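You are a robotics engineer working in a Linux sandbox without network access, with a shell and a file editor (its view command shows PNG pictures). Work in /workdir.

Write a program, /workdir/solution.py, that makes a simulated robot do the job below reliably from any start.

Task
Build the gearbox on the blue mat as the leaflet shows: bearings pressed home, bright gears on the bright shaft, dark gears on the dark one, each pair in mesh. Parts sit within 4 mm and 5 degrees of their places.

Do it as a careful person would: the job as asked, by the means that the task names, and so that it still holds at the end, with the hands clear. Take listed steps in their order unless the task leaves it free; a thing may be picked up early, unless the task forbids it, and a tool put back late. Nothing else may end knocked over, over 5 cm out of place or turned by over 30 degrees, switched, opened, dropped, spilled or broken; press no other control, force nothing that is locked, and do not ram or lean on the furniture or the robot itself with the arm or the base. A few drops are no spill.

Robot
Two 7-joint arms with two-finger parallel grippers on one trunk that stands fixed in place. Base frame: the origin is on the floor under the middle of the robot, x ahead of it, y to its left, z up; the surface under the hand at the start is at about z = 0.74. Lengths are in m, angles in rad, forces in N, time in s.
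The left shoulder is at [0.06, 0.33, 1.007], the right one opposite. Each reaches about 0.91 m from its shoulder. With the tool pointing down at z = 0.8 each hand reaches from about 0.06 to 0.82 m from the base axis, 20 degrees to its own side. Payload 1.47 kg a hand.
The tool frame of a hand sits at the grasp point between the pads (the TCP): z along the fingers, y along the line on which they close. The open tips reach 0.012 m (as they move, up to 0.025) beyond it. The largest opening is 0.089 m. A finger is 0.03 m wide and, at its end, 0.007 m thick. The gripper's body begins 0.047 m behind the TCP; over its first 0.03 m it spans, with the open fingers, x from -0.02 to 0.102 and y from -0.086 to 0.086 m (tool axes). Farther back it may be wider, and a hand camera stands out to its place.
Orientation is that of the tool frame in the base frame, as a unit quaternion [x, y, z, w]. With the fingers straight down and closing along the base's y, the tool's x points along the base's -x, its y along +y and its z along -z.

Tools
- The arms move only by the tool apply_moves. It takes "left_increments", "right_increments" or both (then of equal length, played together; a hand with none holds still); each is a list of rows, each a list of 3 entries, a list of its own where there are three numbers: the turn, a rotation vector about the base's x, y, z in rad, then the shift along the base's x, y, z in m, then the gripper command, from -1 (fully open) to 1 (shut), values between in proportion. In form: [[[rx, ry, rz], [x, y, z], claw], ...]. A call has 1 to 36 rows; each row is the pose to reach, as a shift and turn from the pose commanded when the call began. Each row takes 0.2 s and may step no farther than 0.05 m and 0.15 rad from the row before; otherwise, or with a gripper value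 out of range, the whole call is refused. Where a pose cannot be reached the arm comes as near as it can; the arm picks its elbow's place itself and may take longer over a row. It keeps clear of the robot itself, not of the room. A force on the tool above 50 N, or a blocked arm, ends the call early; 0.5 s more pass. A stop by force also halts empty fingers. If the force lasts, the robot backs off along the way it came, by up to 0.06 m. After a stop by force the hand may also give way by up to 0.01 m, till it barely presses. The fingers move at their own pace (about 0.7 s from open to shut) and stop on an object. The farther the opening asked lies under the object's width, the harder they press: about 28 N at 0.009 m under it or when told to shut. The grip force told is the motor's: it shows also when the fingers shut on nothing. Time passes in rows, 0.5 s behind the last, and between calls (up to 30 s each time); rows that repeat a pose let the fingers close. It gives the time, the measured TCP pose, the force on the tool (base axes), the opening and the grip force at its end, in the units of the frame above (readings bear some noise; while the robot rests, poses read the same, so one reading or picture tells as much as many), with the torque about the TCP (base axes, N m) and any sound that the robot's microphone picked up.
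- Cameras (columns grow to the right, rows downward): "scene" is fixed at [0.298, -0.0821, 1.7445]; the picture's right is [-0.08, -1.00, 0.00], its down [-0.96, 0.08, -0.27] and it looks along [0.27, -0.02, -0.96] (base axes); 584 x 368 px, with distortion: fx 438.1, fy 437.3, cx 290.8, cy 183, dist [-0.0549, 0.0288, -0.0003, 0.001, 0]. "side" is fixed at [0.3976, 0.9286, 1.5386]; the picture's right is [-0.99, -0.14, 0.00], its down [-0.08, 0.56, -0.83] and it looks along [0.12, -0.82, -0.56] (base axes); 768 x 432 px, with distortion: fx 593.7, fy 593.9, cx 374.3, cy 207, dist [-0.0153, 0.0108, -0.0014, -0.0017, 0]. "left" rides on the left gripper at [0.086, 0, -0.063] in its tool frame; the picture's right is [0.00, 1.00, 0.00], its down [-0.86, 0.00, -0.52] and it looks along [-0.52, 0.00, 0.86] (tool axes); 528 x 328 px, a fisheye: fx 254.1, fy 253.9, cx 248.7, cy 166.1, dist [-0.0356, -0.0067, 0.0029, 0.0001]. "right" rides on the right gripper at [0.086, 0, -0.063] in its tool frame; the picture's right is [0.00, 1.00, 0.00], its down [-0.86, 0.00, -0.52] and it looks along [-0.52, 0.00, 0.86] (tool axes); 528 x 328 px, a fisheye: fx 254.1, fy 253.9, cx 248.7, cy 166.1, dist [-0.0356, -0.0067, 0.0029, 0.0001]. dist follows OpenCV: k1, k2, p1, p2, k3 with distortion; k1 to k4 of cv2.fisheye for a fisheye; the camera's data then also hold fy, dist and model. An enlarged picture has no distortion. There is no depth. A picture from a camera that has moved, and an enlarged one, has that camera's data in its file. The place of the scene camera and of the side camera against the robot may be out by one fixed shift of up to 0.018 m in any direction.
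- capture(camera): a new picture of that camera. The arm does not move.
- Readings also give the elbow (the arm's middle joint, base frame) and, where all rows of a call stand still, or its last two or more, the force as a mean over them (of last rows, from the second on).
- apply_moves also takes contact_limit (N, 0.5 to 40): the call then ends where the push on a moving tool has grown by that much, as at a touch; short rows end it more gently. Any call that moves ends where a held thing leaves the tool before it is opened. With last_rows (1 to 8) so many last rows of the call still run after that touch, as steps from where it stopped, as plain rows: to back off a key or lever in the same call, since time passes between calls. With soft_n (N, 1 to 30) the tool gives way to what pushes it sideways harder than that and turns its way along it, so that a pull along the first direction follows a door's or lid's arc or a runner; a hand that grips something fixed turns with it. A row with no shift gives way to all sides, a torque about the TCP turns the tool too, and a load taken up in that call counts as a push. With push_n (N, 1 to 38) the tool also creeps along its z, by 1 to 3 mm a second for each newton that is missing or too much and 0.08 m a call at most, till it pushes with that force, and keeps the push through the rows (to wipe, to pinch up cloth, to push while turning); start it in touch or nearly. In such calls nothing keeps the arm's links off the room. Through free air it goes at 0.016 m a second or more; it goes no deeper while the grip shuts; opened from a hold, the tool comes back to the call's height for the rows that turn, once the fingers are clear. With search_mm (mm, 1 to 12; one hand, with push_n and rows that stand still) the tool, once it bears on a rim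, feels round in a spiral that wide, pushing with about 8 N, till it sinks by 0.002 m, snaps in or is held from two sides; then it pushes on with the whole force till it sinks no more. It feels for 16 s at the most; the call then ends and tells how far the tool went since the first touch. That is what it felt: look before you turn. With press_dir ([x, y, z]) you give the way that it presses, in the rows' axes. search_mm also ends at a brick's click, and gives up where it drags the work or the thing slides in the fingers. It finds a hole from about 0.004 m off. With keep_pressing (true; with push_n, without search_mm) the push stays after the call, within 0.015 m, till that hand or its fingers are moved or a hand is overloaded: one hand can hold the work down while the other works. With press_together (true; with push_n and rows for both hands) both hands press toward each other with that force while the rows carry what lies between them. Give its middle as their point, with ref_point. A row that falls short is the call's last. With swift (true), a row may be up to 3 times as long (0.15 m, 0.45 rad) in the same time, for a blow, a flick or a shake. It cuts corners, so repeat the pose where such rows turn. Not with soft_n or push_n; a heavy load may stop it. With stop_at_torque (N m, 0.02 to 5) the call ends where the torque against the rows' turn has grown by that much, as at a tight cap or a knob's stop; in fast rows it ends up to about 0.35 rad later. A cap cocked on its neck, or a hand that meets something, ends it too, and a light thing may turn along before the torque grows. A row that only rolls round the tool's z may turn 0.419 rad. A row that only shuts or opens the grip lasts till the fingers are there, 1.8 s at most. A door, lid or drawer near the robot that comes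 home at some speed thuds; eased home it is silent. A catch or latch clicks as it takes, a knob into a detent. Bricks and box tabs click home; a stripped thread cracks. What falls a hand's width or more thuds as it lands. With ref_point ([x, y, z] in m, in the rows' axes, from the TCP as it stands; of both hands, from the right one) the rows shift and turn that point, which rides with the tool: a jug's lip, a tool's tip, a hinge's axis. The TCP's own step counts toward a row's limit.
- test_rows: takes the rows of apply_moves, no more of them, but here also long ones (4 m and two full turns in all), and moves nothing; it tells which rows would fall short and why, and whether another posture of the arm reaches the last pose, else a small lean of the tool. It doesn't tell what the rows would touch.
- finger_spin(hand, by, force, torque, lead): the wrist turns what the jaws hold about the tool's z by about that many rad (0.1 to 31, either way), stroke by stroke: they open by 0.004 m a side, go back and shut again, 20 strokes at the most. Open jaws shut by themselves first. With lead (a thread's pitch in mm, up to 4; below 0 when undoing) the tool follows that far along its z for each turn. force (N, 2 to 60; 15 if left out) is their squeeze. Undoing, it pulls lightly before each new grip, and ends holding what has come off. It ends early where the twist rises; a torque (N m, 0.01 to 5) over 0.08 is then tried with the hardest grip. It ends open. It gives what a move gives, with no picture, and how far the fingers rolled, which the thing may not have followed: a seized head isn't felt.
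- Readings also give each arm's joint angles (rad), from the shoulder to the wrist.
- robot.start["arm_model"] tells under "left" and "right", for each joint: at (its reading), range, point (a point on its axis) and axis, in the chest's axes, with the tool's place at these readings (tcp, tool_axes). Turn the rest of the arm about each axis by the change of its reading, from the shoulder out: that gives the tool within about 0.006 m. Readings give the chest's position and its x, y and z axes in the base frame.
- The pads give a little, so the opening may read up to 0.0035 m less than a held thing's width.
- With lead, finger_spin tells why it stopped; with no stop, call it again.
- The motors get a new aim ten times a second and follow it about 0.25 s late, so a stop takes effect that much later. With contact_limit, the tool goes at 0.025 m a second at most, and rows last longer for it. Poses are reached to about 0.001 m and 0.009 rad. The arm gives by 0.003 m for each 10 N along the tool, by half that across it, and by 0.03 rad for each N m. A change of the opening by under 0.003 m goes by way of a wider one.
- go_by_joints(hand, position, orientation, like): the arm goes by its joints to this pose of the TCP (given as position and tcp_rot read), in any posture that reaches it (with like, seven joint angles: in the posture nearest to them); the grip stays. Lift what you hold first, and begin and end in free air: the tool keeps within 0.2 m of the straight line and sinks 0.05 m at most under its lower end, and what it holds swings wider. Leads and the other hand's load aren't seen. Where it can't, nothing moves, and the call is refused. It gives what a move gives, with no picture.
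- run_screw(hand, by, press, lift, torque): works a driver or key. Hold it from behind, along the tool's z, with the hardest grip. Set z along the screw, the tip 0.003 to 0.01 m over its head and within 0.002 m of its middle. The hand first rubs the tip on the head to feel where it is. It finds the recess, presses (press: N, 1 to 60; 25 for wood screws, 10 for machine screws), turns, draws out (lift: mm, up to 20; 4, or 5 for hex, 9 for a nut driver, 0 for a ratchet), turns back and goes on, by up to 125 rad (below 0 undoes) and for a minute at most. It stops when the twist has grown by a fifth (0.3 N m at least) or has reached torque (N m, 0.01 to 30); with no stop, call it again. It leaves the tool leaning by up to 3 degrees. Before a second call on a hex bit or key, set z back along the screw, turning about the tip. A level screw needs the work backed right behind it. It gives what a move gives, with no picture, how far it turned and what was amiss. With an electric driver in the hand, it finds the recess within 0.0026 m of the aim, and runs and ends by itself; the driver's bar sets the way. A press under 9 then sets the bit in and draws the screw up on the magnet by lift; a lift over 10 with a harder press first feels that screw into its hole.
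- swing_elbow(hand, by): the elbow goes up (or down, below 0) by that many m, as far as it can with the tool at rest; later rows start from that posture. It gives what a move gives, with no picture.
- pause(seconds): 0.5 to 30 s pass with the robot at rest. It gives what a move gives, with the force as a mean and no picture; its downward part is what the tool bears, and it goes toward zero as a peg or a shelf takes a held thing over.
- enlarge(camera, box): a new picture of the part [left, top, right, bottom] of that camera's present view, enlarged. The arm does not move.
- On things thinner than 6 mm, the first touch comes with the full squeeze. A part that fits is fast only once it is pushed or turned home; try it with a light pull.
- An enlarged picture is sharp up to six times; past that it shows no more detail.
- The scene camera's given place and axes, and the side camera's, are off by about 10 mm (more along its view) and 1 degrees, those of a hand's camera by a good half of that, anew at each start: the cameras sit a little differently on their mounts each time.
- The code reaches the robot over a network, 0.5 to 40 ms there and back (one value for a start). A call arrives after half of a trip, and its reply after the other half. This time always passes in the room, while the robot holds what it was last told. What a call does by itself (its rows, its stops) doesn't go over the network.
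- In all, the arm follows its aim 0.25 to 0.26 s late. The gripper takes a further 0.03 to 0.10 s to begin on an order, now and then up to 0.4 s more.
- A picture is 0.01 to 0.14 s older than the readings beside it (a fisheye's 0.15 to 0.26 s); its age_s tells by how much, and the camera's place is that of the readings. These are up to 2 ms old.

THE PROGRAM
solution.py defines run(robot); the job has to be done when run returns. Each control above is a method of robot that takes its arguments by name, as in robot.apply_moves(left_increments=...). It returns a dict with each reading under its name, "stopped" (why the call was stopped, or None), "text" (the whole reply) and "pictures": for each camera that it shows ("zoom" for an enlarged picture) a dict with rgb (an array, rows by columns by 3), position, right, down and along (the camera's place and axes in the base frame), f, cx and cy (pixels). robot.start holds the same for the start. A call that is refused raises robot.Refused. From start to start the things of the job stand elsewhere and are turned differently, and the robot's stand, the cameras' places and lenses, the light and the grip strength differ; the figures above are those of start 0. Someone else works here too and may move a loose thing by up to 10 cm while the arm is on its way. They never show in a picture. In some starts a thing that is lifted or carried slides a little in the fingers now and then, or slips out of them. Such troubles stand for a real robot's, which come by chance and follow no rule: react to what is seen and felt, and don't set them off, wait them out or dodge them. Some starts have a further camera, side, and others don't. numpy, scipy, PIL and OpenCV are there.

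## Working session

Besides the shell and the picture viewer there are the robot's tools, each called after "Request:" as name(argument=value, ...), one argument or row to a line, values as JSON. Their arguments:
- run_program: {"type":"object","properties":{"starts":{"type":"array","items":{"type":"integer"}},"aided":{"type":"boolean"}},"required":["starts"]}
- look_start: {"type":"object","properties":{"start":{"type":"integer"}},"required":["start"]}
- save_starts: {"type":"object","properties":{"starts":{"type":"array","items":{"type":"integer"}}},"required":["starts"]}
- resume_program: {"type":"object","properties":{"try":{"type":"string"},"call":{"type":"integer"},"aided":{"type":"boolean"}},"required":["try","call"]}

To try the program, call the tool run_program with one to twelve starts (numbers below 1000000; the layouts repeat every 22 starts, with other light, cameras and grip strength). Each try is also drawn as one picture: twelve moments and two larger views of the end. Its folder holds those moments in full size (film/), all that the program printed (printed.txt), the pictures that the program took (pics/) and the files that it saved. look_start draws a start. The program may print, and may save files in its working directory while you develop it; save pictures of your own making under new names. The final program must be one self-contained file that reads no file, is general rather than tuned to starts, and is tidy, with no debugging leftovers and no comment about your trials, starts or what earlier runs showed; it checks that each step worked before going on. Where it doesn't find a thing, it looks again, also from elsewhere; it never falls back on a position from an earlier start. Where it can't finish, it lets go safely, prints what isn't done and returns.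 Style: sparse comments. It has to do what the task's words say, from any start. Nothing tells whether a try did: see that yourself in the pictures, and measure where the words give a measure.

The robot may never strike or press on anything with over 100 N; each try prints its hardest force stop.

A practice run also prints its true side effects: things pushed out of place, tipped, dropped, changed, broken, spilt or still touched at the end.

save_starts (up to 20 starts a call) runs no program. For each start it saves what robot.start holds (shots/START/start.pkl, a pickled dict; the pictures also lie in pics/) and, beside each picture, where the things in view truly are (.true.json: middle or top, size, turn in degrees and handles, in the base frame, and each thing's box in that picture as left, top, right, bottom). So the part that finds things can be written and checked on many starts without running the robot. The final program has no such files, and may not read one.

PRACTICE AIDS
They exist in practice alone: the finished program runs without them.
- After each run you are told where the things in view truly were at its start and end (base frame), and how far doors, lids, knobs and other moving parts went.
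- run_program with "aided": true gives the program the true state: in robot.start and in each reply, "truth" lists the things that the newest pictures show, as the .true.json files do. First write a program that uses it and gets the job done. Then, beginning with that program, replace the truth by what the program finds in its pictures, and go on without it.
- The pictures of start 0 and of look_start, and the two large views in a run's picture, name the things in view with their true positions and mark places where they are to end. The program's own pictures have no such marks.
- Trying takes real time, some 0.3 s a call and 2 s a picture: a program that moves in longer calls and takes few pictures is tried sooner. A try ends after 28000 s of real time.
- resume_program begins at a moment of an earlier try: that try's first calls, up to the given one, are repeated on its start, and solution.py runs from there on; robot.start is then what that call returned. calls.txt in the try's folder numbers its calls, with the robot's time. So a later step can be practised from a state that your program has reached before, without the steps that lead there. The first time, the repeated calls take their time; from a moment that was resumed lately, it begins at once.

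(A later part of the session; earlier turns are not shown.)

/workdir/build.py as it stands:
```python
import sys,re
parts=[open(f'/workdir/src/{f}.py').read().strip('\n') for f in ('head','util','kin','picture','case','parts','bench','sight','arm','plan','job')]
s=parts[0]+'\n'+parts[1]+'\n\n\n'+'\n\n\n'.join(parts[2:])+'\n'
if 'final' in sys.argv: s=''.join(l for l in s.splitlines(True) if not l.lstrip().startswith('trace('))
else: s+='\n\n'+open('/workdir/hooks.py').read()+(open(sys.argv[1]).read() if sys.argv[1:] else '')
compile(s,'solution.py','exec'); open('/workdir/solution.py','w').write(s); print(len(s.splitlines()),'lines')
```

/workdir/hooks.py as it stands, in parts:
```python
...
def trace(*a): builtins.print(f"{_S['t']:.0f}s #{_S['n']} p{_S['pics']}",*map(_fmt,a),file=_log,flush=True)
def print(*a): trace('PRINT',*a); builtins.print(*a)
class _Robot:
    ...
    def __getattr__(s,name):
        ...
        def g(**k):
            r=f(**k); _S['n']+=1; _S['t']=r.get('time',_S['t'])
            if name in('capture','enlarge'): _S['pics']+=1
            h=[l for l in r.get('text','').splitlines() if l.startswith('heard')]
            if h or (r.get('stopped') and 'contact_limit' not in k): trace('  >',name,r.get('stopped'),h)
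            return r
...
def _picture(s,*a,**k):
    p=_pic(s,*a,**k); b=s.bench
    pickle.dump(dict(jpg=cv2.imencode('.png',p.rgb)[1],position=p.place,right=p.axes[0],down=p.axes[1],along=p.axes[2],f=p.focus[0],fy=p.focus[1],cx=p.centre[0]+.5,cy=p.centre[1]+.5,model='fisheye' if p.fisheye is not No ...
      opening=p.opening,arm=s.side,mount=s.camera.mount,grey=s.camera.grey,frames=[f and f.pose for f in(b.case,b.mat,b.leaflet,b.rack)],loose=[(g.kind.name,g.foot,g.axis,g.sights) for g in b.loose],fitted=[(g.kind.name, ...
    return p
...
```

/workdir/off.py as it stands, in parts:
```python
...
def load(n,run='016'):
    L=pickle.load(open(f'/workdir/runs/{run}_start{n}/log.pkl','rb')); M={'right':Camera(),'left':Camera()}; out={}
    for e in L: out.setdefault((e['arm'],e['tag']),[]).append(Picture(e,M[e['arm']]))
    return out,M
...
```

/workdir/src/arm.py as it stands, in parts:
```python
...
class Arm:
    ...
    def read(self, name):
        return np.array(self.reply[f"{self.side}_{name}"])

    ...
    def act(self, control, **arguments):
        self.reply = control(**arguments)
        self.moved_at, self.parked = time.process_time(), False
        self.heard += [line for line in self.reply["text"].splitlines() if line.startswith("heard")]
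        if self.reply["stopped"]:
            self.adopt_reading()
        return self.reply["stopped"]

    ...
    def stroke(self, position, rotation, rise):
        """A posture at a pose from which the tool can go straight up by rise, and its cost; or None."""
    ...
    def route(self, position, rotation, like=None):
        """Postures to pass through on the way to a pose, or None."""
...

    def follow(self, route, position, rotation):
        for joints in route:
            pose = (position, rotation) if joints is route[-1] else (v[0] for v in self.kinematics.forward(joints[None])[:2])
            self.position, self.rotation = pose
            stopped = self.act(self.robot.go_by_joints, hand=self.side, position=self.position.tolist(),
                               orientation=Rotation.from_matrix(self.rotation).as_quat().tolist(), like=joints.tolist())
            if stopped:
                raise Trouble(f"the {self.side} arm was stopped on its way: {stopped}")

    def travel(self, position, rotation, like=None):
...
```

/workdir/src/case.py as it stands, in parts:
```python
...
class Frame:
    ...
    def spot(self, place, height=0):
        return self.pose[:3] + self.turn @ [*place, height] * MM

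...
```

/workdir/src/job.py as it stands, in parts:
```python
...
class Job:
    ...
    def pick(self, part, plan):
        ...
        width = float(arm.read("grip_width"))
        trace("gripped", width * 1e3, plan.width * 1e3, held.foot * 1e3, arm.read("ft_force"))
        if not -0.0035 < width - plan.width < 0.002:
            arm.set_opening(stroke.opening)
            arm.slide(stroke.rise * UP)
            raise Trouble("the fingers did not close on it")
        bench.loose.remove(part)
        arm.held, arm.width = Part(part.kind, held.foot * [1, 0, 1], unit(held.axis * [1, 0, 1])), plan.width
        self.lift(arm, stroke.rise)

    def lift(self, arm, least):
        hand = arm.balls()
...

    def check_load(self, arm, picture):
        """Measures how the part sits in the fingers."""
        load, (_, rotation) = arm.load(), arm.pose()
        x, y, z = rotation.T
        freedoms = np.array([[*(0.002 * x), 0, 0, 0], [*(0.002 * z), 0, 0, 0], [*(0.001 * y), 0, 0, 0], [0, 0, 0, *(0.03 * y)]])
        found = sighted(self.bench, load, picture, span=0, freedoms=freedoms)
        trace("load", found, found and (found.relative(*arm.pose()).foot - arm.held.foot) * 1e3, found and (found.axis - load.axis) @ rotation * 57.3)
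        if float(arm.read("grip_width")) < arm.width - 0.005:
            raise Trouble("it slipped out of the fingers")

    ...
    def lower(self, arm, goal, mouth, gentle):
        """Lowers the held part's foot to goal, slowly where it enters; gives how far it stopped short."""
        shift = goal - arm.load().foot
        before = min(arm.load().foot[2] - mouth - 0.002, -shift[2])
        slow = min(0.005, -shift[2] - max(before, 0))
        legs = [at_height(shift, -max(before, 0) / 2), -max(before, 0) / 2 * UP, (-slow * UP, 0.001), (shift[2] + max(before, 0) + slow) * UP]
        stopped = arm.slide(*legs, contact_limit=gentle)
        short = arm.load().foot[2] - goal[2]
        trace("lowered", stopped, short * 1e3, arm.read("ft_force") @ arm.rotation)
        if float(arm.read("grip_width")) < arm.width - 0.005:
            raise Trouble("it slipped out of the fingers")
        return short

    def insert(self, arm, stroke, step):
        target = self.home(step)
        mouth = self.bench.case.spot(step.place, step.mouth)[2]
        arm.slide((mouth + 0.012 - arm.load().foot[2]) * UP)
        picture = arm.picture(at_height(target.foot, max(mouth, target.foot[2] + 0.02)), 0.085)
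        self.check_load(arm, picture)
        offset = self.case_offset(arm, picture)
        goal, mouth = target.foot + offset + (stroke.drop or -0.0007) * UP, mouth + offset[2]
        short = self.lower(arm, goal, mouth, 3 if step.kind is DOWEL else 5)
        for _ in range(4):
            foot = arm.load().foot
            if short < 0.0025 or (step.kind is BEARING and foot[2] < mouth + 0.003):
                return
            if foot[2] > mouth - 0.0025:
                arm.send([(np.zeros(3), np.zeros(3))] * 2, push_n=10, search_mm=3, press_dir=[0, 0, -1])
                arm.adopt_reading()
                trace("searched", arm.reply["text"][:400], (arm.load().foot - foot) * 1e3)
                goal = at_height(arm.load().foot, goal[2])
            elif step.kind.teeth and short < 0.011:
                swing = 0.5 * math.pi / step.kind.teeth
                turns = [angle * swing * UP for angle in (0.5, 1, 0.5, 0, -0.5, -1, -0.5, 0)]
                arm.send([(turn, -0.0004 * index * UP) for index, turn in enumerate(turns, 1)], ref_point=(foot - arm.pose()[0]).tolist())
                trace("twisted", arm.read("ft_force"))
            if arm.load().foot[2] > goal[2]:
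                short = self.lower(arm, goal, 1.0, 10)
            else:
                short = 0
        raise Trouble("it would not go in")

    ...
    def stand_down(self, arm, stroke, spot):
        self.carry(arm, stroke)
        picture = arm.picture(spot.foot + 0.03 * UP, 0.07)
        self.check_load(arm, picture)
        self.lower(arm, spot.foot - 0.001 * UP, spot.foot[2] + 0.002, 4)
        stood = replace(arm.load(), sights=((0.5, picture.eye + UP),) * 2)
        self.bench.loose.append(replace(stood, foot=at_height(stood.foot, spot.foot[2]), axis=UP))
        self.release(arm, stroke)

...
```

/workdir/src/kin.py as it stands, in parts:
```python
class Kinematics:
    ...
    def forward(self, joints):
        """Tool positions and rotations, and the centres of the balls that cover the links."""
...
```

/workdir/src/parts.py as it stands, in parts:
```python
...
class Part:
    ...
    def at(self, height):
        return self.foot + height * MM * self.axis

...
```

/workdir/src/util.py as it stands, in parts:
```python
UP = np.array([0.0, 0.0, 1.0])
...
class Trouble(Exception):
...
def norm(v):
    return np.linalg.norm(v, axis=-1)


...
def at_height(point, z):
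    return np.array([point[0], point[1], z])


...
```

```bash
cd /workdir && python - <<'EOF'
import json
d=json.load(open('/workdir/shots/9/pics/000_scene.true.json'))
print({k:v for k,v in d.items() if k!='things'})
for t in d['things'][:16]: print(t)
EOF
cat runs/017_start29/printed.txt | tail -30
```

```text
{'time_s': 0.0}
{'name': 'long bright shaft', 'centre': [0.721, -0.241, 0.796], 'size': [0.018, 0.018, 0.102], 'yaw': -86.0, 'tilt': 0, 'foot_top_z': [0.745, 0.847], 'box': [222, 260, 234, 269]}
{'name': 'dark shaft', 'centre': [0.724, -0.287, 0.791], 'size': [0.018, 0.018, 0.092], 'yaw': -86.0, 'tilt': 0, 'foot_top_z': [0.745, 0.837], 'box': [204, 267, 216, 274]}
{'name': 'short yellow-plated spindle', 'centre': [0.43, -0.389, 0.771], 'size': [0.018, 0.018, 0.062], 'yaw': -164.0, 'tilt': 0, 'foot_top_z': [0.74, 0.801], 'box': [144, 163, 156, 174]}
{'name': 'shift drum', 'centre': [0.478, -0.097, 0.756], 'size': [0.032, 0.031, 0.084], 'yaw': -127.0, 'tilt': 90, 'foot_top_z': [0.735, 0.777], 'box': [254, 145, 273, 175]}
{'name': 'bronze thrust collar', 'centre': [0.801, -0.379, 0.744], 'size': [0.022, 0.022, 0.009], 'yaw': -7.0, 'tilt': 0, 'foot_top_z': [0.74, 0.749], 'box': [179, 307, 188, 316]}
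{'name': 'hollow dowel', 'centre': [0.73, -0.018, 0.75], 'size': [0.01, 0.01, 0.02], 'yaw': 25.0, 'tilt': 0, 'foot_top_z': [0.74, 0.76]}
{'name': 'bronze thrust collar', 'centre': [0.476, -0.264, 0.744], 'size': [0.022, 0.022, 0.009], 'yaw': -169.0, 'tilt': 0, 'foot_top_z': [0.74, 0.749], 'box': [198, 171, 207, 181]}
{'name': 'hollow dowel', 'centre': [0.471, -0.347, 0.75], 'size': [0.01, 0.01, 0.02], 'yaw': 3.0, 'tilt': 0, 'foot_top_z': [0.74, 0.76], 'box': [168, 179, 174, 184]}
{'name': 'bright red-ringed gear', 'centre': [0.493, -0.193, 0.746], 'size': [0.026, 0.027, 0.012], 'yaw': 64.0, 'tilt': 0, 'foot_top_z': [0.74, 0.752], 'box': [225, 171, 235, 181]}
{'name': 'dark red-ringed gear', 'centre': [0.451, 0.231, 0.746], 'size': [0.059, 0.059, 0.012], 'yaw': 9.0, 'tilt': 0, 'foot_top_z': [0.74, 0.752], 'box': [368, 113, 389, 134]}
{'name': 'bright yellow-ringed gear', 'centre': [0.828, 0.177, 0.746], 'size': [0.034, 0.034, 0.012], 'yaw': -6.0, 'tilt': 0, 'foot_top_z': [0.74, 0.752], 'box': [396, 258, 411, 271]}
{'name': 'dark yellow-ringed gear', 'centre': [0.588, 0.176, 0.746], 'size': [0.052, 0.052, 0.012], 'yaw': -101.0, 'tilt': 0, 'foot_top_z': [0.74, 0.752], 'box': [364, 166, 385, 185]}
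{'name': 'bright green-ringed gear', 'centre': [0.644, 0.261, 0.746], 'size': [0.039, 0.039, 0.012], 'yaw': -96.0, 'tilt': 0, 'foot_top_z': [0.74, 0.752], 'box': [404, 180, 419, 195]}
{'name': 'dark green-ringed gear', 'centre': [0.574, -0.255, 0.746], 'size': [0.046, 0.046, 0.012], 'yaw': 29.0, 'tilt': 0, 'foot_top_z': [0.74, 0.752], 'box': [204, 202, 223, 219]}
{'name': 'bright blue-ringed gear', 'centre': [0.413, -0.082, 0.746], 'size': [0.044, 0.045, 0.012], 'yaw': 169.0, 'tilt': 0, 'foot_top_z': [0.74, 0.752], 'box': [256, 130, 273, 146]}
{'name': 'dark blue-ringed gear', 'centre': [0.454, 0.001, 0.746], 'size': [0.041, 0.041, 0.012], 'yaw': 104.0, 'tilt': 0, 'foot_top_z': [0.74, 0.752], 'box': [290, 137, 305, 152]}
Stopped: it found no way there; nothing moved. Not fitted: bright blue gear, dark blue gear, collar, collar, shift drum, dowel, dowel.
```

```bash
cd /workdir && python - <<'EOF'
import re
def sub(f,a,b,n=1):
    s=open(f).read(); assert s.count(a)>=1,(f,a); open(f,'w').write(s.replace(a,b,n))
sub('src/arm.py','''    def follow(self, route, position, rotation):
        for joints in route:
            pose = (position, rotation) if joints is route[-1] else (v[0] for v in self.kinematics.forward(joints[None])[:2])
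            self.position, self.rotation = pose
            stopped = self.act(self.robot.go_by_joints, hand=self.side, position=self.position.tolist(),
                               orientation=Rotation.from_matrix(self.rotation).as_quat().tolist(), like=joints.tolist())
            if stopped:
                raise Trouble(f"the {self.side} arm was stopped on its way: {stopped}")
''','''    def go(self, joints, pose=None, halvings=3):
        position, rotation = pose or (value[0] for value in self.kinematics.forward(joints[None])[:2])
        try:
            stopped = self.act(self.robot.go_by_joints, hand=self.side, position=position.tolist(),
                               orientation=Rotation.from_matrix(rotation).as_quat().tolist(), like=joints.tolist())
        except self.robot.Refused as refusal:
            trace("refused", halvings, self.read("joint angles"), joints, refusal)
            if not halvings:
                raise Trouble(f"the {self.side} arm found no way") from refusal
            self.go((self.read("joint angles") + joints) / 2, None, halvings - 1)
            self.go(joints, (position, rotation), halvings - 1)
            return
        if stopped:
            raise Trouble(f"the {self.side} arm was stopped on its way: {stopped}")
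        self.position, self.rotation = position, rotation

    def follow(self, route, position, rotation):
        for joints in route[:-1]:
            self.go(joints)
        self.go(route[-1], (position, rotation))
''')
sub('src/job.py','''        self.lift(arm, stroke.rise)

    def lift''','''        self.load_picture(arm)
        self.lift(arm, stroke.rise)

    def load_picture(self, arm):
        kind = arm.held.kind
        return arm.picture(arm.load().at(kind.height * 0.65), 0.008 + max(0.0004 * kind.height, 0.001 * kind.radius))

    def lift''')
sub('src/job.py','''    def check_load(self, arm, picture):
        """Measures how the part sits in the fingers."""
        load, (_, rotation) = arm.load(), arm.pose()
''','''    def check_load(self, arm):
        """Measures how the part sits in the fingers."""
        picture = self.load_picture(arm)
        load, (_, rotation) = arm.load(), arm.pose()
''')
sub('src/job.py','span=0, freedoms=freedoms)\n        trace("load"','span=0.006, freedoms=freedoms)\n        trace("load"')
sub('src/job.py','''        picture = arm.picture(at_height(target.foot, max(mouth, target.foot[2] + 0.02)), 0.085)
        self.check_load(arm, picture)
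''','''        self.check_load(arm)
        picture = arm.picture(at_height(target.foot, max(mouth, target.foot[2] + 0.02)), 0.085)
''')
sub('src/job.py','''        picture = arm.picture(spot.foot + 0.03 * UP, 0.07)
        self.check_load(arm, picture)
''','''        self.check_load(arm)
''')
sub('src/job.py','picture.eye + UP),) * 2)','spot.foot + UP),) * 2)')
sub('src/job.py','arm.reply["text"][:400], ','')
sub('src/job.py','trace("lowered", stopped, ','trace("lowered", bool(stopped), ')
sub('hooks.py',"            h=[l for l","            _S['truth']=r.get('truth')\n            h=[l for l")
sub('hooks.py',"trace('  >',name,r.get('stopped'),h)","trace('  >',name,(r.get('stopped') or '')[:110],h)")
sub('hooks.py',"n=_S['n']),_pk); _pk.flush()","""n=_S['n'],truth=_S.get('truth')),_pk); _pk.flush()
    T=_S.get('truth'); T=T.get('things',T) if isinstance(T,dict) else T
    if T and s.held:
        try:
            c=s.load().centre; t=min(T,key=lambda t:norm(t['centre']-c)); trace('  truth',t['name'],(t['centre']-c)@s.rotation*1e3,'tilt',t.get('tilt'))
        except Exception as e: trace('truth?',repr(e),str(T)[:300])""")
EOF
python build.py && timeout 100 python mock.py 0 | tail -3
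```

```text
1667 lines
Stopped: the right camera could not be matched to the case. Not fitted: bearing, bearing, bright shaft, dark shaft, spindle, bright red gear, dark red gear, kick pinion, bright yellow gear, dark yellow gear, bright green gear, dark green gear, bright blue gear, dark blue gear, collar, collar, shift drum, dowel, dowel.
```

Request:
run_program(
  starts=[0,2,3,5,15],
  aided=true,
)

```text
start 0: the program ran to its end; ended at 364 s after 163 calls; force stops 0; side effects: none; picture: runs/018_start0/film.png
truly, at the start (base frame, m): long bright shaft middle [0.724, -0.315, 0.796], turned -92.0 degrees; dark shaft middle [0.722, -0.361, 0.791], turned -92.0 degrees; short yellow-plated spindle middle [0.824, -0.385, 0.771], turned -159.0 degrees; shift drum middle [0.421, -0.263, 0.782], turned 140.0 degrees; bronze thrust collar middle [0.656, -0.006, 0.744], turned 32.0 degrees; bronze thrust collar middle [0.435, -0.187, 0.744], turned -73.0 degrees; hollow dowel middle [0.505, -0.277, 0.75], turned 101.0 degrees; bright red-ringed gear middle [0.511, -0.155, 0.746], turned 157.0 degrees; dark red-ringed gear middle [0.576, 0.212, 0.746], turned 47.0 degrees; bright yellow-ringed gear middle [0.444, 0.063, 0.746], turned 79.0 degrees; dark yellow-ringed gear middle [0.765, 0.156, 0.746], turned 63.0 degrees; bright green-ringed gear middle [0.552, 0.11, 0.746], turned 88.0 degrees; dark green-ringed gear middle [0.722, 0.039, 0.746], turned -107.0 degrees; bright blue-ringed gear middle [0.483, 0.196, 0.746], turned 162.0 degrees; dark blue-ringed gear middle [0.571, 0.016, 0.746], turned -3.0 degrees; white-ringed kick pinion middle [0.356, -0.061, 0.746], turned 1.0 degrees
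truly, at the end (base frame, m): long bright shaft middle [0.727, -0.255, 0.759], turned 157.0 degrees; dark shaft middle [0.722, -0.361, 0.791], turned -92.0 degrees; short yellow-plated spindle middle [0.824, -0.385, 0.771], turned -159.0 degrees; shift drum middle [0.421, -0.263, 0.782], turned 140.0 degrees; bronze thrust collar middle [0.656, -0.006, 0.744], turned 32.0 degrees; bronze thrust collar middle [0.435, -0.187, 0.744], turned -73.0 degrees; hollow dowel middle [0.505, -0.277, 0.75], turned 101.0 degrees; bright red-ringed gear middle [0.511, -0.155, 0.746], turned 157.0 degrees; dark red-ringed gear middle [0.576, 0.212, 0.746], turned 47.0 degrees; bright yellow-ringed gear middle [0.444, 0.063, 0.746], turned 79.0 degrees; dark yellow-ringed gear middle [0.765, 0.156, 0.746], turned 63.0 degrees; bright green-ringed gear middle [0.552, 0.11, 0.746], turned 88.0 degrees; dark green-ringed gear middle [0.722, 0.039, 0.746], turned -107.0 degrees; bright blue-ringed gear middle [0.483, 0.196, 0.746], turned 162.0 degrees; dark blue-ringed gear middle [0.571, 0.016, 0.746], turned -3.0 degrees; white-ringed kick pinion middle [0.356, -0.061, 0.746], turned 1.0 degrees
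bright shaft: the lift was stopped: stopped in row 7 (right hand): the held thing left the tool; the commanded pose is now the measured one
bright shaft: there is no room to take hold of it
bright shaft: there is no room to take hold of it
bright shaft: there is no room to take hold of it
bright shaft: there is no room to take hold of it
bright shaft: there is no room to take hold of it
bright shaft: there is no room to take hold of it
bright shaft: there is no room to take hold of it
Stopped: the bright shaft could not be fitted. Not fitted: bright shaft, dark shaft, spindle, bright red gear, dark red gear, kick pinion, bright yellow gear, dark yellow gear, bright green gear, dark green gear, bright blue gear, dark blue gear, collar, collar, shift drum, dowel, dowel.

start 2: the program ran to its end; ended at 744 s after 455 calls; force stops 0; side effects: none; picture: runs/018_start2/film.png
truly, at the start (base frame, m): long bright shaft middle [0.695, -0.263, 0.796], turned -87.0 degrees; dark shaft middle [0.698, -0.309, 0.791], turned -87.0 degrees; short yellow-plated spindle middle [0.592, -0.308, 0.771], turned 147.0 degrees; shift drum middle [0.432, -0.276, 0.782], turned 69.0 degrees; bronze thrust collar middle [0.717, -0.142, 0.744], turned 18.0 degrees; hollow dowel middle [0.567, 0.002, 0.75], turned -21.0 degrees; bronze thrust collar middle [0.574, -0.258, 0.744], turned 139.0 degrees; hollow dowel middle [0.726, -0.051, 0.75], turned -99.0 degrees; bright red-ringed gear middle [0.389, 0.042, 0.746], turned 31.0 degrees; dark red-ringed gear middle [0.473, -0.034, 0.746], turned 34.0 degrees; bright yellow-ringed gear middle [0.578, 0.063, 0.746], turned -74.0 degrees; dark yellow-ringed gear middle [0.64, 0.171, 0.746], turned -119.0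 degrees; bright green-ringed gear middle [0.727, 0.154, 0.746], turned 5.0 degrees; dark green-ringed gear middle [0.66, 0.011, 0.746], turned -175.0 degrees; bright blue-ringed gear middle [0.401, -0.149, 0.746], turned 149.0 degrees; dark blue-ringed gear middle [0.349, 0.132, 0.746], turned 65.0 degrees
truly, at the end (base frame, m): long bright shaft middle [0.604, -0.13, 0.813], turned -88.0 degrees; dark shaft middle [0.604, -0.169, 0.808], turned -75.0 degrees; short yellow-plated spindle middle [0.631, -0.208, 0.793], turned 123.0 degrees; shift drum middle [0.654, -0.145, 0.804], turned 67.0 degrees; bronze thrust collar middle [0.604, -0.169, 0.837], turned 10.0 degrees; hollow dowel middle [0.563, -0.106, 0.795], turned -24.0 degrees; bronze thrust collar middle [0.604, -0.129, 0.837], turned 139.0 degrees; hollow dowel middle [0.657, -0.226, 0.804], turned -86.0 degrees; bright red-ringed gear middle [0.604, -0.13, 0.791], turned -153.0 degrees; dark red-ringed gear middle [0.604, -0.169, 0.791], turned 64.0 degrees; bright yellow-ringed gear middle [0.604, -0.13, 0.803], turned -66.0 degrees; dark yellow-ringed gear middle [0.604, -0.17, 0.803], turned -104.0 degrees; bright green-ringed gear middle [0.604, -0.129, 0.815], turned 13.0 degrees; dark green-ringed gear middle [0.604, -0.169, 0.815], turned -137.0 degrees; bright blue-ringed gear middle [0.604, -0.13, 0.827], turned 147.0 degrees; dark blue-ringed gear middle [0.604, -0.17, 0.827], turned 14.0 degrees
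bright red gear: the lift was stopped: stopped in row 7 (right hand): the held thing left the tool; the commanded pose is now the measured one
kick pinion: the lift was stopped: stopped in row 7 (right hand): the held thing left the tool; the commanded pose is now the measured one
The gearbox is built.

start 3: the program ran to its end; ended at 655 s after 276 calls; force stops 0; side effects: none; picture: runs/018_start3/film.png
truly, at the start (base frame, m): long bright shaft middle [0.773, -0.248, 0.796], turned -90.0 degrees; dark shaft middle [0.773, -0.294, 0.791], turned -90.0 degrees; short yellow-plated spindle middle [0.514, -0.39, 0.771], turned 167.0 degrees; shift drum middle [0.643, -0.4, 0.782], turned -4.0 degrees; bronze thrust collar middle [0.59, -0.252, 0.744], turned 116.0 degrees; hollow dowel middle [0.667, -0.341, 0.75], turned 138.0 degrees; bronze thrust collar middle [0.662, -0.246, 0.744], turned 9.0 degrees; hollow dowel middle [0.386, -0.158, 0.75], turned 178.0 degrees; bright red-ringed gear middle [0.726, 0.134, 0.746], turned -52.0 degrees; dark red-ringed gear middle [0.491, 0.171, 0.746], turned -8.0 degrees; bright yellow-ringed gear middle [0.758, 0.06, 0.746], turned 104.0 degrees; dark yellow-ringed gear middle [0.874, 0.205, 0.746], turned -7.0 degrees; bright green-ringed gear middle [0.618, 0.167, 0.746], turned 171.0 degrees; dark green-ringed gear middle [0.573, 0.083, 0.746], turned -154.0 degrees; bright blue-ringed gear middle [0.486, -0.136, 0.746], turned 33.0 degrees; dark blue-ringed gear middle [0.653, 0.079, 0.746], turned -32.0 degrees
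truly, at the end (base frame, m): long bright shaft middle [0.654, -0.08, 0.813], turned -75.0 degrees; dark shaft middle [0.654, -0.12, 0.808], turned -91.0 degrees; short yellow-plated spindle middle [0.499, -0.421, 0.748], turned 155.0 degrees; shift drum middle [0.643, -0.4, 0.782], turned -4.0 degrees; bronze thrust collar middle [0.59, -0.252, 0.744], turned 116.0 degrees; hollow dowel middle [0.667, -0.341, 0.75], turned 138.0 degrees; bronze thrust collar middle [0.662, -0.246, 0.744], turned 9.0 degrees; hollow dowel middle [0.386, -0.158, 0.75], turned 178.0 degrees; bright red-ringed gear middle [0.726, 0.134, 0.746], turned -52.0 degrees; dark red-ringed gear middle [0.491, 0.171, 0.746], turned -8.0 degrees; bright yellow-ringed gear middle [0.758, 0.06, 0.746], turned 104.0 degrees; dark yellow-ringed gear middle [0.874, 0.205, 0.746], turned -7.0 degrees; bright green-ringed gear middle [0.618, 0.167, 0.746], turned 171.0 degrees; dark green-ringed gear middle [0.573, 0.083, 0.746], turned -154.0 degrees; bright blue-ringed gear middle [0.486, -0.136, 0.746], turned 33.0 degrees; dark blue-ringed gear middle [0.653, 0.079, 0.746], turned -32.0 degrees
spindle: it has been moved
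spindle: it was not found
spindle: it was not found
spindle: it was not found
spindle: there is no room to take hold of it
spindle: there is no room to take hold of it
spindle: there is no room to take hold of it
spindle: there is no room to take hold of it
Stopped: the spindle could not be fitted. Not fitted: spindle, bright red gear, dark red gear, kick pinion, bright yellow gear, dark yellow gear, bright green gear, dark green gear, bright blue gear, dark blue gear, collar, collar, shift drum, dowel, dowel.

start 5: the program ran to its end; ended at 692 s after 448 calls; force stops 0; side effects: none; picture: runs/018_start5/film.png
truly, at the start (base frame, m): long bright shaft middle [0.719, -0.236, 0.796], turned -88.0 degrees; dark shaft middle [0.72, -0.282, 0.791], turned -88.0 degrees; short yellow-plated spindle middle [0.584, -0.26, 0.771], turned -107.0 degrees; shift drum middle [0.525, -0.306, 0.782], turned -61.0 degrees; bronze thrust collar middle [0.47, 0.009, 0.744], turned -104.0 degrees; hollow dowel middle [0.521, -0.423, 0.75], turned 41.0 degrees; bronze thrust collar middle [0.837, -0.392, 0.744], turned 113.0 degrees; bright red-ringed gear middle [0.823, 0.182, 0.746], turned -53.0 degrees; dark red-ringed gear middle [0.618, 0.177, 0.746], turned -119.0 degrees; bright yellow-ringed gear middle [0.456, -0.085, 0.746], turned 40.0 degrees; dark yellow-ringed gear middle [0.376, 0.173, 0.746], turned -106.0 degrees; bright green-ringed gear middle [0.586, 0.256, 0.746], turned -7.0 degrees; dark green-ringed gear middle [0.724, 0.122, 0.746], turned -160.0 degrees; bright blue-ringed gear middle [0.5, -0.19, 0.746], turned 5.0 degrees; dark blue-ringed gear middle [0.547, 0.063, 0.746], turned -174.0 degrees; white-ringed kick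 pinion middle [0.628, 0.065, 0.746], turned 136.0 degrees
truly, at the end (base frame, m): long bright shaft middle [0.604, -0.08, 0.813], turned -89.0 degrees; dark shaft middle [0.604, -0.119, 0.808], turned -88.0 degrees; short yellow-plated spindle middle [0.631, -0.158, 0.793], turned -106.0 degrees; shift drum middle [0.654, -0.095, 0.804], turned -42.0 degrees; bronze thrust collar middle [0.604, -0.079, 0.837], turned -104.0 degrees; hollow dowel middle [0.563, -0.056, 0.795], turned 54.0 degrees; bronze thrust collar middle [0.604, -0.119, 0.837], turned 45.0 degrees; hollow dowel middle [0.659, -0.18, 0.795], turned -75.0 degrees; bright red-ringed gear middle [0.604, -0.08, 0.791], turned -48.0 degrees; dark red-ringed gear middle [0.604, -0.119, 0.791], turned -29.0 degrees; bright yellow-ringed gear middle [0.604, -0.08, 0.803], turned -3.0 degrees; dark yellow-ringed gear middle [0.604, -0.119, 0.803], turned -144.0 degrees; bright green-ringed gear middle [0.604, -0.08, 0.815], turned 21.0 degrees; dark green-ringed gear middle [0.604, -0.119, 0.815], turned -101.0 degrees; bright blue-ringed gear middle [0.604, -0.08, 0.827], turned -29.0 degrees; dark blue-ringed gear middle [0.604, -0.119, 0.827], turned 133.0 degrees
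The gearbox is built.

start 15: the program ran to its end; ended at 944 s after 560 calls; force stops 0; side effects: none; picture: runs/018_start15/film.png
truly, at the start (base frame, m): long bright shaft middle [0.788, -0.205, 0.796], turned -90.0 degrees; dark shaft middle [0.787, -0.251, 0.791], turned -90.0 degrees; short yellow-plated spindle middle [0.756, -0.427, 0.771], turned -117.0 degrees; shift drum middle [0.627, -0.314, 0.782], turned 60.0 degrees; bronze thrust collar middle [0.509, -0.119, 0.744], turned 63.0 degrees; hollow dowel middle [0.68, -0.269, 0.75], turned 85.0 degrees; bronze thrust collar middle [0.584, -0.195, 0.744], turned 69.0 degrees; bright red-ringed gear middle [0.574, -0.06, 0.746], turned 69.0 degrees; dark red-ringed gear middle [0.439, 0.207, 0.746], turned -73.0 degrees; bright yellow-ringed gear middle [0.463, 0.101, 0.746], turned 143.0 degrees; dark yellow-ringed gear middle [0.585, 0.201, 0.746], turned 29.0 degrees; bright green-ringed gear middle [0.736, 0.254, 0.746], turned 60.0 degrees; dark green-ringed gear middle [0.689, 0.054, 0.746], turned -175.0 degrees; bright blue-ringed gear middle [0.569, 0.109, 0.746], turned 81.0 degrees; dark blue-ringed gear middle [0.747, 0.17, 0.746], turned 29.0 degrees; white-ringed kick pinion middle [0.478, 0.017, 0.746], turned 143.0 degrees
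truly, at the end (base frame, m): long bright shaft middle [0.654, -0.08, 0.813], turned -85.0 degrees; dark shaft middle [0.654, -0.12, 0.808], turned -101.0 degrees; short yellow-plated spindle middle [0.681, -0.159, 0.793], turned -118.0 degrees; shift drum middle [0.704, -0.095, 0.804], turned 0.0 degrees; bronze thrust collar middle [0.654, -0.12, 0.837], turned 62.0 degrees; hollow dowel middle [0.709, -0.18, 0.795], turned 90.0 degrees; bronze thrust collar middle [0.654, -0.08, 0.837], turned 70.0 degrees; bright red-ringed gear middle [0.654, -0.08, 0.791], turned 40.0 degrees; dark red-ringed gear middle [0.655, -0.12, 0.791], turned -95.0 degrees; bright yellow-ringed gear middle [0.654, -0.08, 0.803], turned 133.0 degrees; dark yellow-ringed gear middle [0.654, -0.12, 0.803], turned 92.0 degrees; bright green-ringed gear middle [0.654, -0.08, 0.815], turned -77.0 degrees; dark green-ringed gear middle [0.655, -0.12, 0.815], turned 60.0 degrees; bright blue-ringed gear middle [0.654, -0.08, 0.827], turned 90.0 degrees; dark blue-ringed gear middle [0.654, -0.12, 0.827], turned 75.0 degrees; white-ringed kick pinion middle [0.682, -0.159, 0.791], turned 140.0 degrees
bright green gear: the right arm was stopped on its way: stopped (right hand): the held thing left the tool; the commanded pose is now the measured one
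dark green gear: it would not go in
bright blue gear: the fingers did not close on it
bright blue gear: the lift was stopped: stopped in row 6 (right hand): the held thing left the tool; the commanded pose is now the measured one
bright blue gear: the right arm was stopped on its way: stopped (right hand): the held thing left the tool; the commanded pose is now the measured one
shift drum: the right arm was stopped on its way: stopped (right hand): the held thing left the tool; the commanded pose is now the measured one
shift drum: it would not go in
The gearbox is built.
```

```bash
cd /workdir && for n in 0 2 3 5 15; do echo == $n; grep -E "truth|load |refused|END" runs/018_start$n/log.txt | awk '/truth/{printf "%s ", $0; next}{print}' | sed -E 's/ +/ /g; s/[0-9]+s #[0-9]+ //g; s/truth [a-z -]+\[/[/g; s/@\[[^]]*\]//' | cut -c1-170; done
```

```text
== 0
p20 [ -25.41 -129.56 1.57] tilt 0 p21 [-11.87 95.5 48.24] tilt 0 p21 load bearing s0.59x1 [-0.74 -0.21 0.78] [1.88 0. 0.02]
p22 [-11.87 95.49 48.33] tilt 0 p26 [-77.04 130.67 -5.43] tilt 0 p27 [45.38 81.78 50.32] tilt 0 p27 load bearing s0.50x1 [-0.94 -0.18 0.14] [ 1.21 -0. 0.02]
p28 [45.31 81.85 50.32] tilt 0 p32 [ 2.41 0.21 -1.12] tilt 0 p64 END real 494.12 cpu 127.29
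== 2
p20 [ 96.05 26. -26.08] tilt 0 p21 [-55.01 100.63 51.1 ] tilt 0 p21 load bearing s0.42x1 [-0.9 -0.2 -0.13] [ 2. -0. 0.03]
p22 [-55.01 100.63 51.2 ] tilt 0 p26 [-19.61 124.8 -37.05] tilt 0 p27 [ 89.14 -30.26 50.5 ] tilt 0 p27 load bearing s0.42x1 [ 2.31 0.14 -2.16] [0.02 0. 0. ]
p28 [ 89. -30.29 50.5 ] tilt 0 p32 [ 2.69 -0.2 -0.56] tilt 0 p33 [ 2.17 -0.12 -0.55] tilt 0 p33 load bshaft s0.65x1 [ 2.2 -0.29 -1.4 ] [ 0.19 -0. 0. ]
p34 [ 2.3 -0.22 -0.65] tilt 0 p38 [-1.14 0.77 -0.01] tilt 0 p39 [-1.18 0.8 -0.52] tilt 0 p39 load dshaft s0.60x1 [-1.13 -0.08 -0.84] [-0.01 0. 0. ]
p40 [-1.18 0.82 -0.32] tilt 0 p44 [-0.75 0.28 0.49] tilt 0 p45 [-0.4 0.37 0.56] tilt 0 p45 load spindle s0.65x1 [-0.79 -0.06 -0.08] [0.15 0. 0. ]
p46 [-0.39 0.47 0.66] tilt 0 p50 [1.7 0.06 0.75] tilt 1 p58 [ 0.01 -0.45 0.37] tilt 179 p59 [0.53 0.04 0.62] tilt 179 p59 load bred s0.61x1 [ 3.11 -0.07 -2.28] [-0.31 -0.
p60 [0.53 0.04 0.62] tilt 179 p64 [0.15 0.02 2.46] tilt 0 p65 [ 0.3 -0.06 2.31] tilt 1 p65 load dred s0.53x1 [-0.61 -0.15 2.73] [ 0.21 -0. -0. ]
p66 [0.35 0.03 2.22] tilt 1 p70 [-99.13 30.28 -41.09] tilt 0 p71 [-18.53 96.9 41.23] tilt 0 p71 load kickpinion s0.55x1 [-2.11 -0.1 2.56] [-0.09 0. -0.04]
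p74 [-97.17 13.65 0.05] tilt 0 p83 [-90.06 59.58 1.54] tilt 0 p84 [-2.19 0.56 47.08] tilt 0 p84 load kickpinion s0.48x1 [-1.83 -0.22 3.3 ] [0.9 0. 0.01]
p85 [-2.18 0.56 47.09] tilt 0 p89 [0.32 0.06 1.16] tilt 1 p90 [-0.6 -0.2 0.79] tilt 1 p90 load byellow s0.64x1 [ 0.46 -0.32 0.35] [ 0.11 0. -0. ]
p91 [0.1 0.47 0.69] tilt 1 p95 [0.36 0.77 0.74] tilt 0 p96 [ 0.83 0.49 -0.12] tilt 1 p96 load dyellow s0.73x1 [-1.09 -0.14 1.32] [ 0.31 0. -0.08]
p97 [ 0.86 0.49 -0.01] tilt 1 p101 [ 1.01 -0.44 -0.14] tilt 0 p102 [ 0.4 -0.44 -0.1 ] tilt 0 p102 load bgreen s0.57x1 [ 3.79 0.22 -3.07] [0.31 0. 0. ]
p105 [0.02 0.38 1.49] tilt 0 p106 [0.04 0.24 1.65] tilt 1 p106 load bgreen s0.67x1 [ 3.38 -0.09 -1.91] [ 0.17 -0. -0. ]
p107 [0.11 0.31 1.65] tilt 1 p111 [-0.15 0.56 -0.29] tilt 1 p112 [0.26 0.06 2.58] tilt 0 p112 load dgreen s0.48x1 [-0.74 -0.22 3.17] [ 0.15 -0. -0. ]
p113 [ 0.23 -0.04 2.58] tilt 0 p117 [0.31 0.13 0.61] tilt 0 p118 [ 0.1 -0.21 1.31] tilt 0 p118 load bblue s0.71x1 [ 1.62 -0.03 -0.74] [-0.02 -0. -0. ]
p119 [ 0.1 -0.21 0.31] tilt 0 p123 [ 0.74 0.24 -0.23] tilt 1 p124 [ 0.38 0.12 -0.54] tilt 1 p124 load dblue s0.50x1 [-0.84 -0.15 0.8 ] [0.16 0. 0. ]
p125 [0.38 0.25 0.37] tilt 1 p129 [ 0.55 0.11 -0.37] tilt 0 p130 [ 0.71 0.1 -0.25] tilt 1 p130 load collar s0.61x1 [ 0.91 -0.12 -1.67] [-0.02 0. -0. ]
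p131 [ 0.7 0.1 -0.26] tilt 0 p135 [ 1.22 0.43 -1.77] tilt 0 p136 [ 1.15 -0.11 -0.85] tilt 0 p136 load collar s0.62x1 [ 3. -0.14 -3.06] [-0.47 -0. 0. ]
p137 [ 1.16 -0.11 -0.84] tilt 0 p141 [ 1.55 0.07 -0.87] tilt 1 p142 [ 1.03 0.01 -0.38] tilt 1 p142 load shiftdrum s0.49x1 [-0.37 0.09 -1.91] [1.16 0. 0.01]
p143 [ 1.03 0.01 -0.28] tilt 1 p147 [-0.24 -0.16 -0.88] tilt 1 p148 [-0.46 -0.96 -0.96] tilt 1 p148 load dowel s0.42x1 [-0.15 -0.1 -2.06] [0.26 0. 0. ]
p149 [-0.46 -0.97 -0.95] tilt 1 p153 [ 1.64 -0.37 0.08] tilt 1 p154 [ 1.21 -0.61 -0.27] tilt 1 p154 load dowel s0.40x1 [-0.23 -0.31 0.84] [ 0.79 -0. -0.09]
p155 [ 1.23 -0.6 -0.17] tilt 1 p156 END real 875.86 cpu 125.09
== 3
p22 [-31.04 -68.1 -4.87] tilt 0 p23 [146.39 60.4 49.94] tilt 0 p23 load bearing s0.45x1 [-0.41 -0.2 -0.01] [1.74 0. 0.02]
p24 [146.43 60.27 49.94] tilt 0 p28 [-21.99 -6.05 -26.15] tilt 0 p29 [-123.99 24.61 50.85] tilt 0 p29 load bearing s0.45x1 [-0.91 -0.2 -0.37] [ 1.46 -0. 0.02]
p30 [-124. 24.51 50.85] tilt 0 p34 [-0.26 -1. -0.44] tilt 0 p35 [-0.13 -0.97 -0.15] tilt 0 p35 load bshaft s0.65x1 [ 0.16 -0.2 -1.25] [-0.2 0. 0.02]
p36 [-0.13 -0.98 -0.15] tilt 0 p40 [-1.36 -0.78 0.41] tilt 1 p41 [-0.25 -0.03 0.32] tilt 0 p41 load dshaft s0.63x1 [-0.12 0. -0.54] [-0.41 0. 0.05]
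p42 [-0.35 -0.01 -0.57] tilt 0 p113 END real 824.68 cpu 229.17
== 5
p20 [-165.23 25.24 -72.39] tilt 0 p21 [ 47.82 -137.2 55.98] tilt 0 p21 load bearing s0.48x1 [ 0.36 0.04 -0.82] [1.99 0. 0.28]
p22 [ 47.8 -137.21 56.07] tilt 0 p26 [97.96 17.94 -5.12] tilt 0 p27 [118.02 41.43 49.3 ] tilt 0 p27 load bearing s0.39x1 [-2.42 0.02 1.49] [1.15 0. 0.01]
p28 [118.09 41.38 49.29] tilt 0 p32 [-0.31 0.29 -0.23] tilt 0 p33 [-0.35 0.05 -0.03] tilt 0 p33 load bshaft s0.71x1 [ 1.3 0.01 -0.48] [-0.2 0. 0. ]
p34 [-0.44 0.01 -0.02] tilt 0 p38 [-0.78 -0.34 0.23] tilt 0 p39 [-0.85 -0.2 -0.33] tilt 0 p39 load dshaft s0.60x1 [ 0.63 0.1 -0.27] [-0.06 -0. -0. ]
p40 [-0.85 -0.21 -0.33] tilt 0 p44 [-1.45 0.02 -0.64] tilt 0 p45 [-1.43 0.72 -0.78] tilt 0 p45 load spindle s0.68x1 [-0.23 0.07 -0.78] [ 0.11 -0. 0. ]
p46 [-1.44 0.7 -0.78] tilt 0 p50 [ 2.52 -0.18 -0.89] tilt 0 p51 [ 2.24 -0.82 -0.68] tilt 0 p51 load bred s0.30x1 [ 2.81 0.07 -3.27] [-1.25 0. -0.31]
p54 [ 0.38 -0.25 0.05] tilt 1 p55 [ 1.42 -0.67 0.28] tilt 1 p55 load bred s0.48x1 [ 3.7 0.19 -2.94] [-1.05 0. 0.01]
p56 [ 1.42 -0.67 0.28] tilt 1 p60 [ 1.42 -0.32 -0.52] tilt 1 p61 [ 1.66 1.09 -0.62] tilt 0 p61 load dred s0.33x1 [ 0.15 -0.07 -0.06] [0.36 0. 0.04]
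p62 [ 1.65 1.09 -0.62] tilt 0 p66 [ 8.93 -80.03 -1.49] tilt 0 p67 [ 3.38 0.76 49.47] tilt 0 p67 load kickpinion s0.64x1 [-2.83 0.02 0.15] [ 0.76 -0. 0. ]
p68 [ 3.38 0.75 49.57] tilt 0 p72 [ 0.94 0.44 -0.2 ] tilt 1 p73 [ 1.22 0.86 -0.85] tilt 1 p73 load byellow s0.54x1 [ 0.62 -0.01 -1.18] [-0.29 0. 0. ]
p74 [ 1.23 0.86 -0.74] tilt 1 p78 [1.72 1.03 0.22] tilt 1 p79 [2. 0.64 0.23] tilt 1 p79 load dyellow s0.52x1 [0.27 0.22 0.25] [-0. 0. 0.]
p80 [2.09 0.68 0.22] tilt 1 p84 [-0.15 -0.56 -0.06] tilt 1 p85 [-1. -0.98 -0.23] tilt 1 p85 load bgreen s0.50x1 [ 2.11 0.13 -2.73] [-0. -0. 0.]
p88 [ 1. -0.63 -0.85] tilt 1 p89 [ 0.87 -0.11 -0.62] tilt 1 p89 load bgreen s0.65x1 [ 3.21 0.06 -3.76] [0.24 0. 0. ]
p90 [ 0.86 -0.11 -0.53] tilt 1 p94 [ 0.01 -0.78 -1.15] tilt 0 p95 [-0.61 -1.31 -1.18] tilt 0 p95 load dgreen s0.53x1 [-1.43 0.29 -0.36] [-0.08 0. -0. ]
p98 [ 1.83 -0.43 0.46] tilt 0 p99 [1.79 0.21 0.68] tilt 0 p99 load dgreen s0.56x1 [0.57 0.07 0.83] [ 0.12 0. -0. ]
p100 [1.82 0.32 0.78] tilt 0 p104 [ 0.49 0.93 -0.11] tilt 1 p105 [ 0.51 0.69 -0.4 ] tilt 1 p105 load bblue s0.64x1 [ 1.13 0. -1.75] [ 0.05 -0. -0. ]
p106 [ 0.51 0.68 -0.4 ] tilt 1 p110 [ 0.6 0.79 -0.41] tilt 1 p111 [ 1.46 -0.09 -0.79] tilt 1 p111 load dblue s0.56x1 [-1.43 0.12 0.61] [ 0.4 -0. 0. ]
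p112 [ 1.36 -0.1 -0.79] tilt 1 p116 [ 2.33 0.39 -0.19] tilt 0 p117 [2.91 0.32 0.02] tilt 0 p117 load collar s0.58x1 [ 2.22 0.11 -0.74] [ 0.05 0. -0. ]
p118 [2.85 0.41 0.02] tilt 0 p122 [ 1.16 0.42 -0.99] tilt 0 p123 [ 1.24 -0.24 -0.86] tilt 0 p123 load collar s0.00x1 [ 0.75 0.04 -1.44] [ 0.73 0. -0.31]
p126 [ 0.7 -1.23 -0.98] tilt 0 p127 [ 1.2 -0.61 -0.03] tilt 0 p127 load collar s0.63x1 [ 2.03 0.12 -2.43] [-0.32 0. 0. ]
p128 [ 1.19 -0.47 -0.02] tilt 0 p132 [-0.39 -0.71 0.5 ] tilt 1 p133 [-0.02 -0.33 0.67] tilt 1 p133 load shiftdrum s0.61x1 [-1.44 -0.18 0.16] [ 0.86 -0. 0.01]
p134 [-0.04 -0.43 0.68] tilt 1 p138 [1.22 0.36 0.2 ] tilt 1 p139 [1.23 0.34 0.57] tilt 0 p139 load dowel s0.24x1 [ 6.18 0.01 -7.1 ] [-1.97 0. 0.28]
p140 [ 1.1 0.2 -0.32] tilt 0 p144 [ 1.5 0.75 -0.43] tilt 1 p145 [ 1.18 1.03 -0.38] tilt 1 p145 load dowel s0.43x1 [-4.91 -0.1 3.55] [ 1.6 0. -0.17]
p146 [ 1.13 0.96 -0.27] tilt 1 p147 END real 840.87 cpu 89.61
== 15
p18 [ 1.9 -131.31 -53.49] tilt 0 p19 [ 57.18 -67.72 35.42] tilt 0 p19 load bearing s0.43x1 [-0.24 -0.03 0.07] [ 0.63 -0. -0.16]
p20 [ 57.24 -67.67 35.3 ] tilt 0 p24 [-137.68 -24.6 -37.72] tilt 0 p25 [ 2.47 98.22 50.2 ] tilt 0 p25 load bearing s0.46x1 [-0.15 0.18 -2.52] [-0.11 0. 0. ]
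p26 [ 2.47 98.22 50.2 ] tilt 0 p30 [-1.14 -1.07 0.98] tilt 1 p31 [-0.44 -0.58 0.62] tilt 1 p31 load bshaft s0.59x1 [-1.22 -0.23 0.32] [ 0.4 0. -0.05]
p32 [-0.42 -0.57 0.72] tilt 1 p36 [ 1.42 -1.55 -0.25] tilt 0 p36 refused 3 [ 0.1 1. -0. 0.74 0.04 1.29 2.83] [ 0.38 0.45 -0.04 1.45 -0.01 1.12 -2.92] it found no way ther
p36 refused 2 [ 0.1 1. -0. 0.74 0.04 1.29 2.83] [ 0.24 0.72 -0.02 1.1 0.02 1.21 -0.04] it found no way there; nothing moved
p37 [ 0.92 -1. -0.81] tilt 0 p37 load dshaft s0.61x1 [ 0.91 -0.12 -0.44] [-0.23 -0. 0.03]
p38 [ 0.95 -1.01 -0.7 ] tilt 0 p42 [-0.69 -0.03 -0.55] tilt 1 p43 [-1.36 0.34 0.07] tilt 1 p43 load spindle s0.48x1 [ 0.16 0.07 -0.62] [-0.17 0. 0.04]
p44 [-1.35 0.36 0.08] tilt 1 p48 [-0.22 -0.9 1.42] tilt 1 p49 [ 0.19 -0.38 1.48] tilt 1 p49 load bred s0.56x1 [ 2.8 -0.22 -0.72] [-0.71 -0. 0. ]
p50 [ 0.19 -0.37 1.48] tilt 1 p54 [ 1.21 -0.38 -1.37] tilt 0 p55 [ 0.26 -0.41 -1.33] tilt 0 p55 load dred s0.53x1 [ 0.75 0.07 -0.81] [ 0.01 -0. 0. ]
p56 [ 0.19 -0.32 -1.44] tilt 0 p60 [-0.64 -0.9 0.3 ] tilt 1 p61 [-1.46 -0.12 47.59] tilt 0 p61 load kickpinion s0.66x1 [-2.16 0.12 1.71] [0.38 0. 0. ]
p62 [-1.47 -0.11 47.57] tilt 0 p66 [ 0.72 -0.48 0.61] tilt 1 p67 [ 0.57 -0.49 0.77] tilt 1 p67 load byellow s0.57x1 [ 1.56 -0.15 0.09] [-0.79 -0. 0.01]
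p68 [ 0.56 -0.49 0.76] tilt 1 p72 [-0.32 -0.38 1.63] tilt 0 p72 refused 3 [ 0.81 1.14 -0. 0.75 -0.05 1.14 -2.71] [ 0.51 0.81 0.04 1. 0.02 1.25 -0.36] it found no way ther
p73 [ 0.37 -0.02 1.05] tilt 0 p73 load dyellow s0.74x1 [-1.64 0.09 2.18] [-0.15 0. 0.02]
p74 [ 0.36 -0.03 0.95] tilt 0 p78 [-1.06 0.31 -0.04] tilt 0 p79 [-0.92 1.02 0.07] tilt 0 p79 load bgreen s0.64x1 [ 3.13 -0.02 -2.31] [ 0.23 -0. 0. ]
p82 [1.11 0.35 1.88] tilt 1 p92 [ 0.79 -1.03 1.43] tilt 180 p93 [ 0.22 -0.3 1.76] tilt 180 p93 load bgreen s0.63x1 [ 3.48 -0.22 -0.97] [-0.07 0. -0. ]
p94 [ 0.22 -0.13 1.76] tilt 180 p98 [ 0.31 0.69 -0.78] tilt 1 p99 [-0.62 0.76 -0.62] tilt 86 p99 load dgreen s0.21x1 [4.71 0.05 4.12] [-1.2 0. -0.13]
p100 [-0.62 0.75 -0.62] tilt 86 p101 [ 5.19 0.75 -43.19] tilt 90 p101 load dgreen s0.00x1 [ 5.03 -0.27 -1.13] [0.88 0. 0.11]
p105 [ 0.42 0.45 -0.68] tilt 179 p106 [ 0.58 0.25 -0.32] tilt 179 p106 load dgreen s0.51x1 [ 0.25 -0.04 -0.5 ] [-0.09 0. -0. ]
p107 [ 0.65 0.13 -1.22] tilt 179 p114 [-0.79 0.64 0.24] tilt 1 p118 [-0.7 0.39 -0.25] tilt 0 p119 [-1.09 0.65 0.13] tilt 0 p119 load bblue s0.68x1 [ 0.61 -0.05 -0.9 ] [-0
p120 [-1.09 0.64 0.13] tilt 0 p124 [-0.06 0.86 -1.21] tilt 1 p125 [ 0.8 1.12 -1.6 ] tilt 1 p125 load dblue s0.45x1 [-0.07 0.01 0.3 ] [ 0.45 -0. 0. ]
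p128 [-0.15 1.14 0.93] tilt 1 p129 [-0.27 0.03 0.28] tilt 1 p129 load dblue s0.49x1 [-0.59 -0.04 1.66] [0.04 0. 0. ]
p130 [-0.27 0.03 0.28] tilt 1 p134 [-0.84 -0.53 -0.21] tilt 0 p135 [-0.48 -0.52 0.54] tilt 0 p135 load collar s0.57x1 [-0.31 0.02 0.25] [0.54 0. 0. ]
p136 [-0.48 -0.52 0.54] tilt 0 p140 [-0.41 -0.89 -0.92] tilt 0 p141 [-0.15 -1.25 -0.21] tilt 0 p141 load collar s0.54x1 [ 0.48 -0.03 -0.79] [0.51 0. 0. ]
p142 [-0.16 -1.25 -0.21] tilt 0 p146 [ 0.41 -1.12 1.49] tilt 1 p160 [ 3.89 -0.01 -1.2 ] tilt 0 p161 [ 2.91 -0.88 -1.63] tilt 0 p161 load shiftdrum s0.54x1 [ 2.36 -0.1 -2.
p162 [ 2.92 -0.87 -1.52] tilt 0 p163 [ 5.16 0.97 -4.58] tilt 26 p163 load shiftdrum s0.06x1 [-0.72 -0.21 -2.59] [-0.73 0. 0. ]
p168 [1.35 0.3 2.9 ] tilt 90 p168 refused 3 [ 1.03 0.22 -0.17 2.72 0.53 -0.85 -0.08] [ 0.88 0.47 -0.56 1.74 0.07 0.52 -2.76] it found no way there; nothing moved
p169 [ 1.56 -0.93 3.35] tilt 0 p169 load shiftdrum s0.00x1 [2.2 0.07 2.61] [-0.06 0. 0.04]
p170 [ 1.56 -0.92 3.35] tilt 0 p174 [ 2.02 -0.67 1.78] tilt 0 p175 [1.33 0.06 1.67] tilt 0 p175 load dowel s0.47x1 [ 0.77 -0.04 1.21] [-0.16 0. 0. ]
p176 [1.34 0.06 1.67] tilt 0 p180 [1.96 0.17 0.33] tilt 1 p181 [ 1.12 0.21 -0.21] tilt 0 p181 load dowel s0.44x1 [ 0.51 -0.06 -0.4 ] [ 0.52 -0. 0. ]
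p182 [ 1.1 0.32 -0.01] tilt 0 p183 END real 1095.50 cpu 135.18
```

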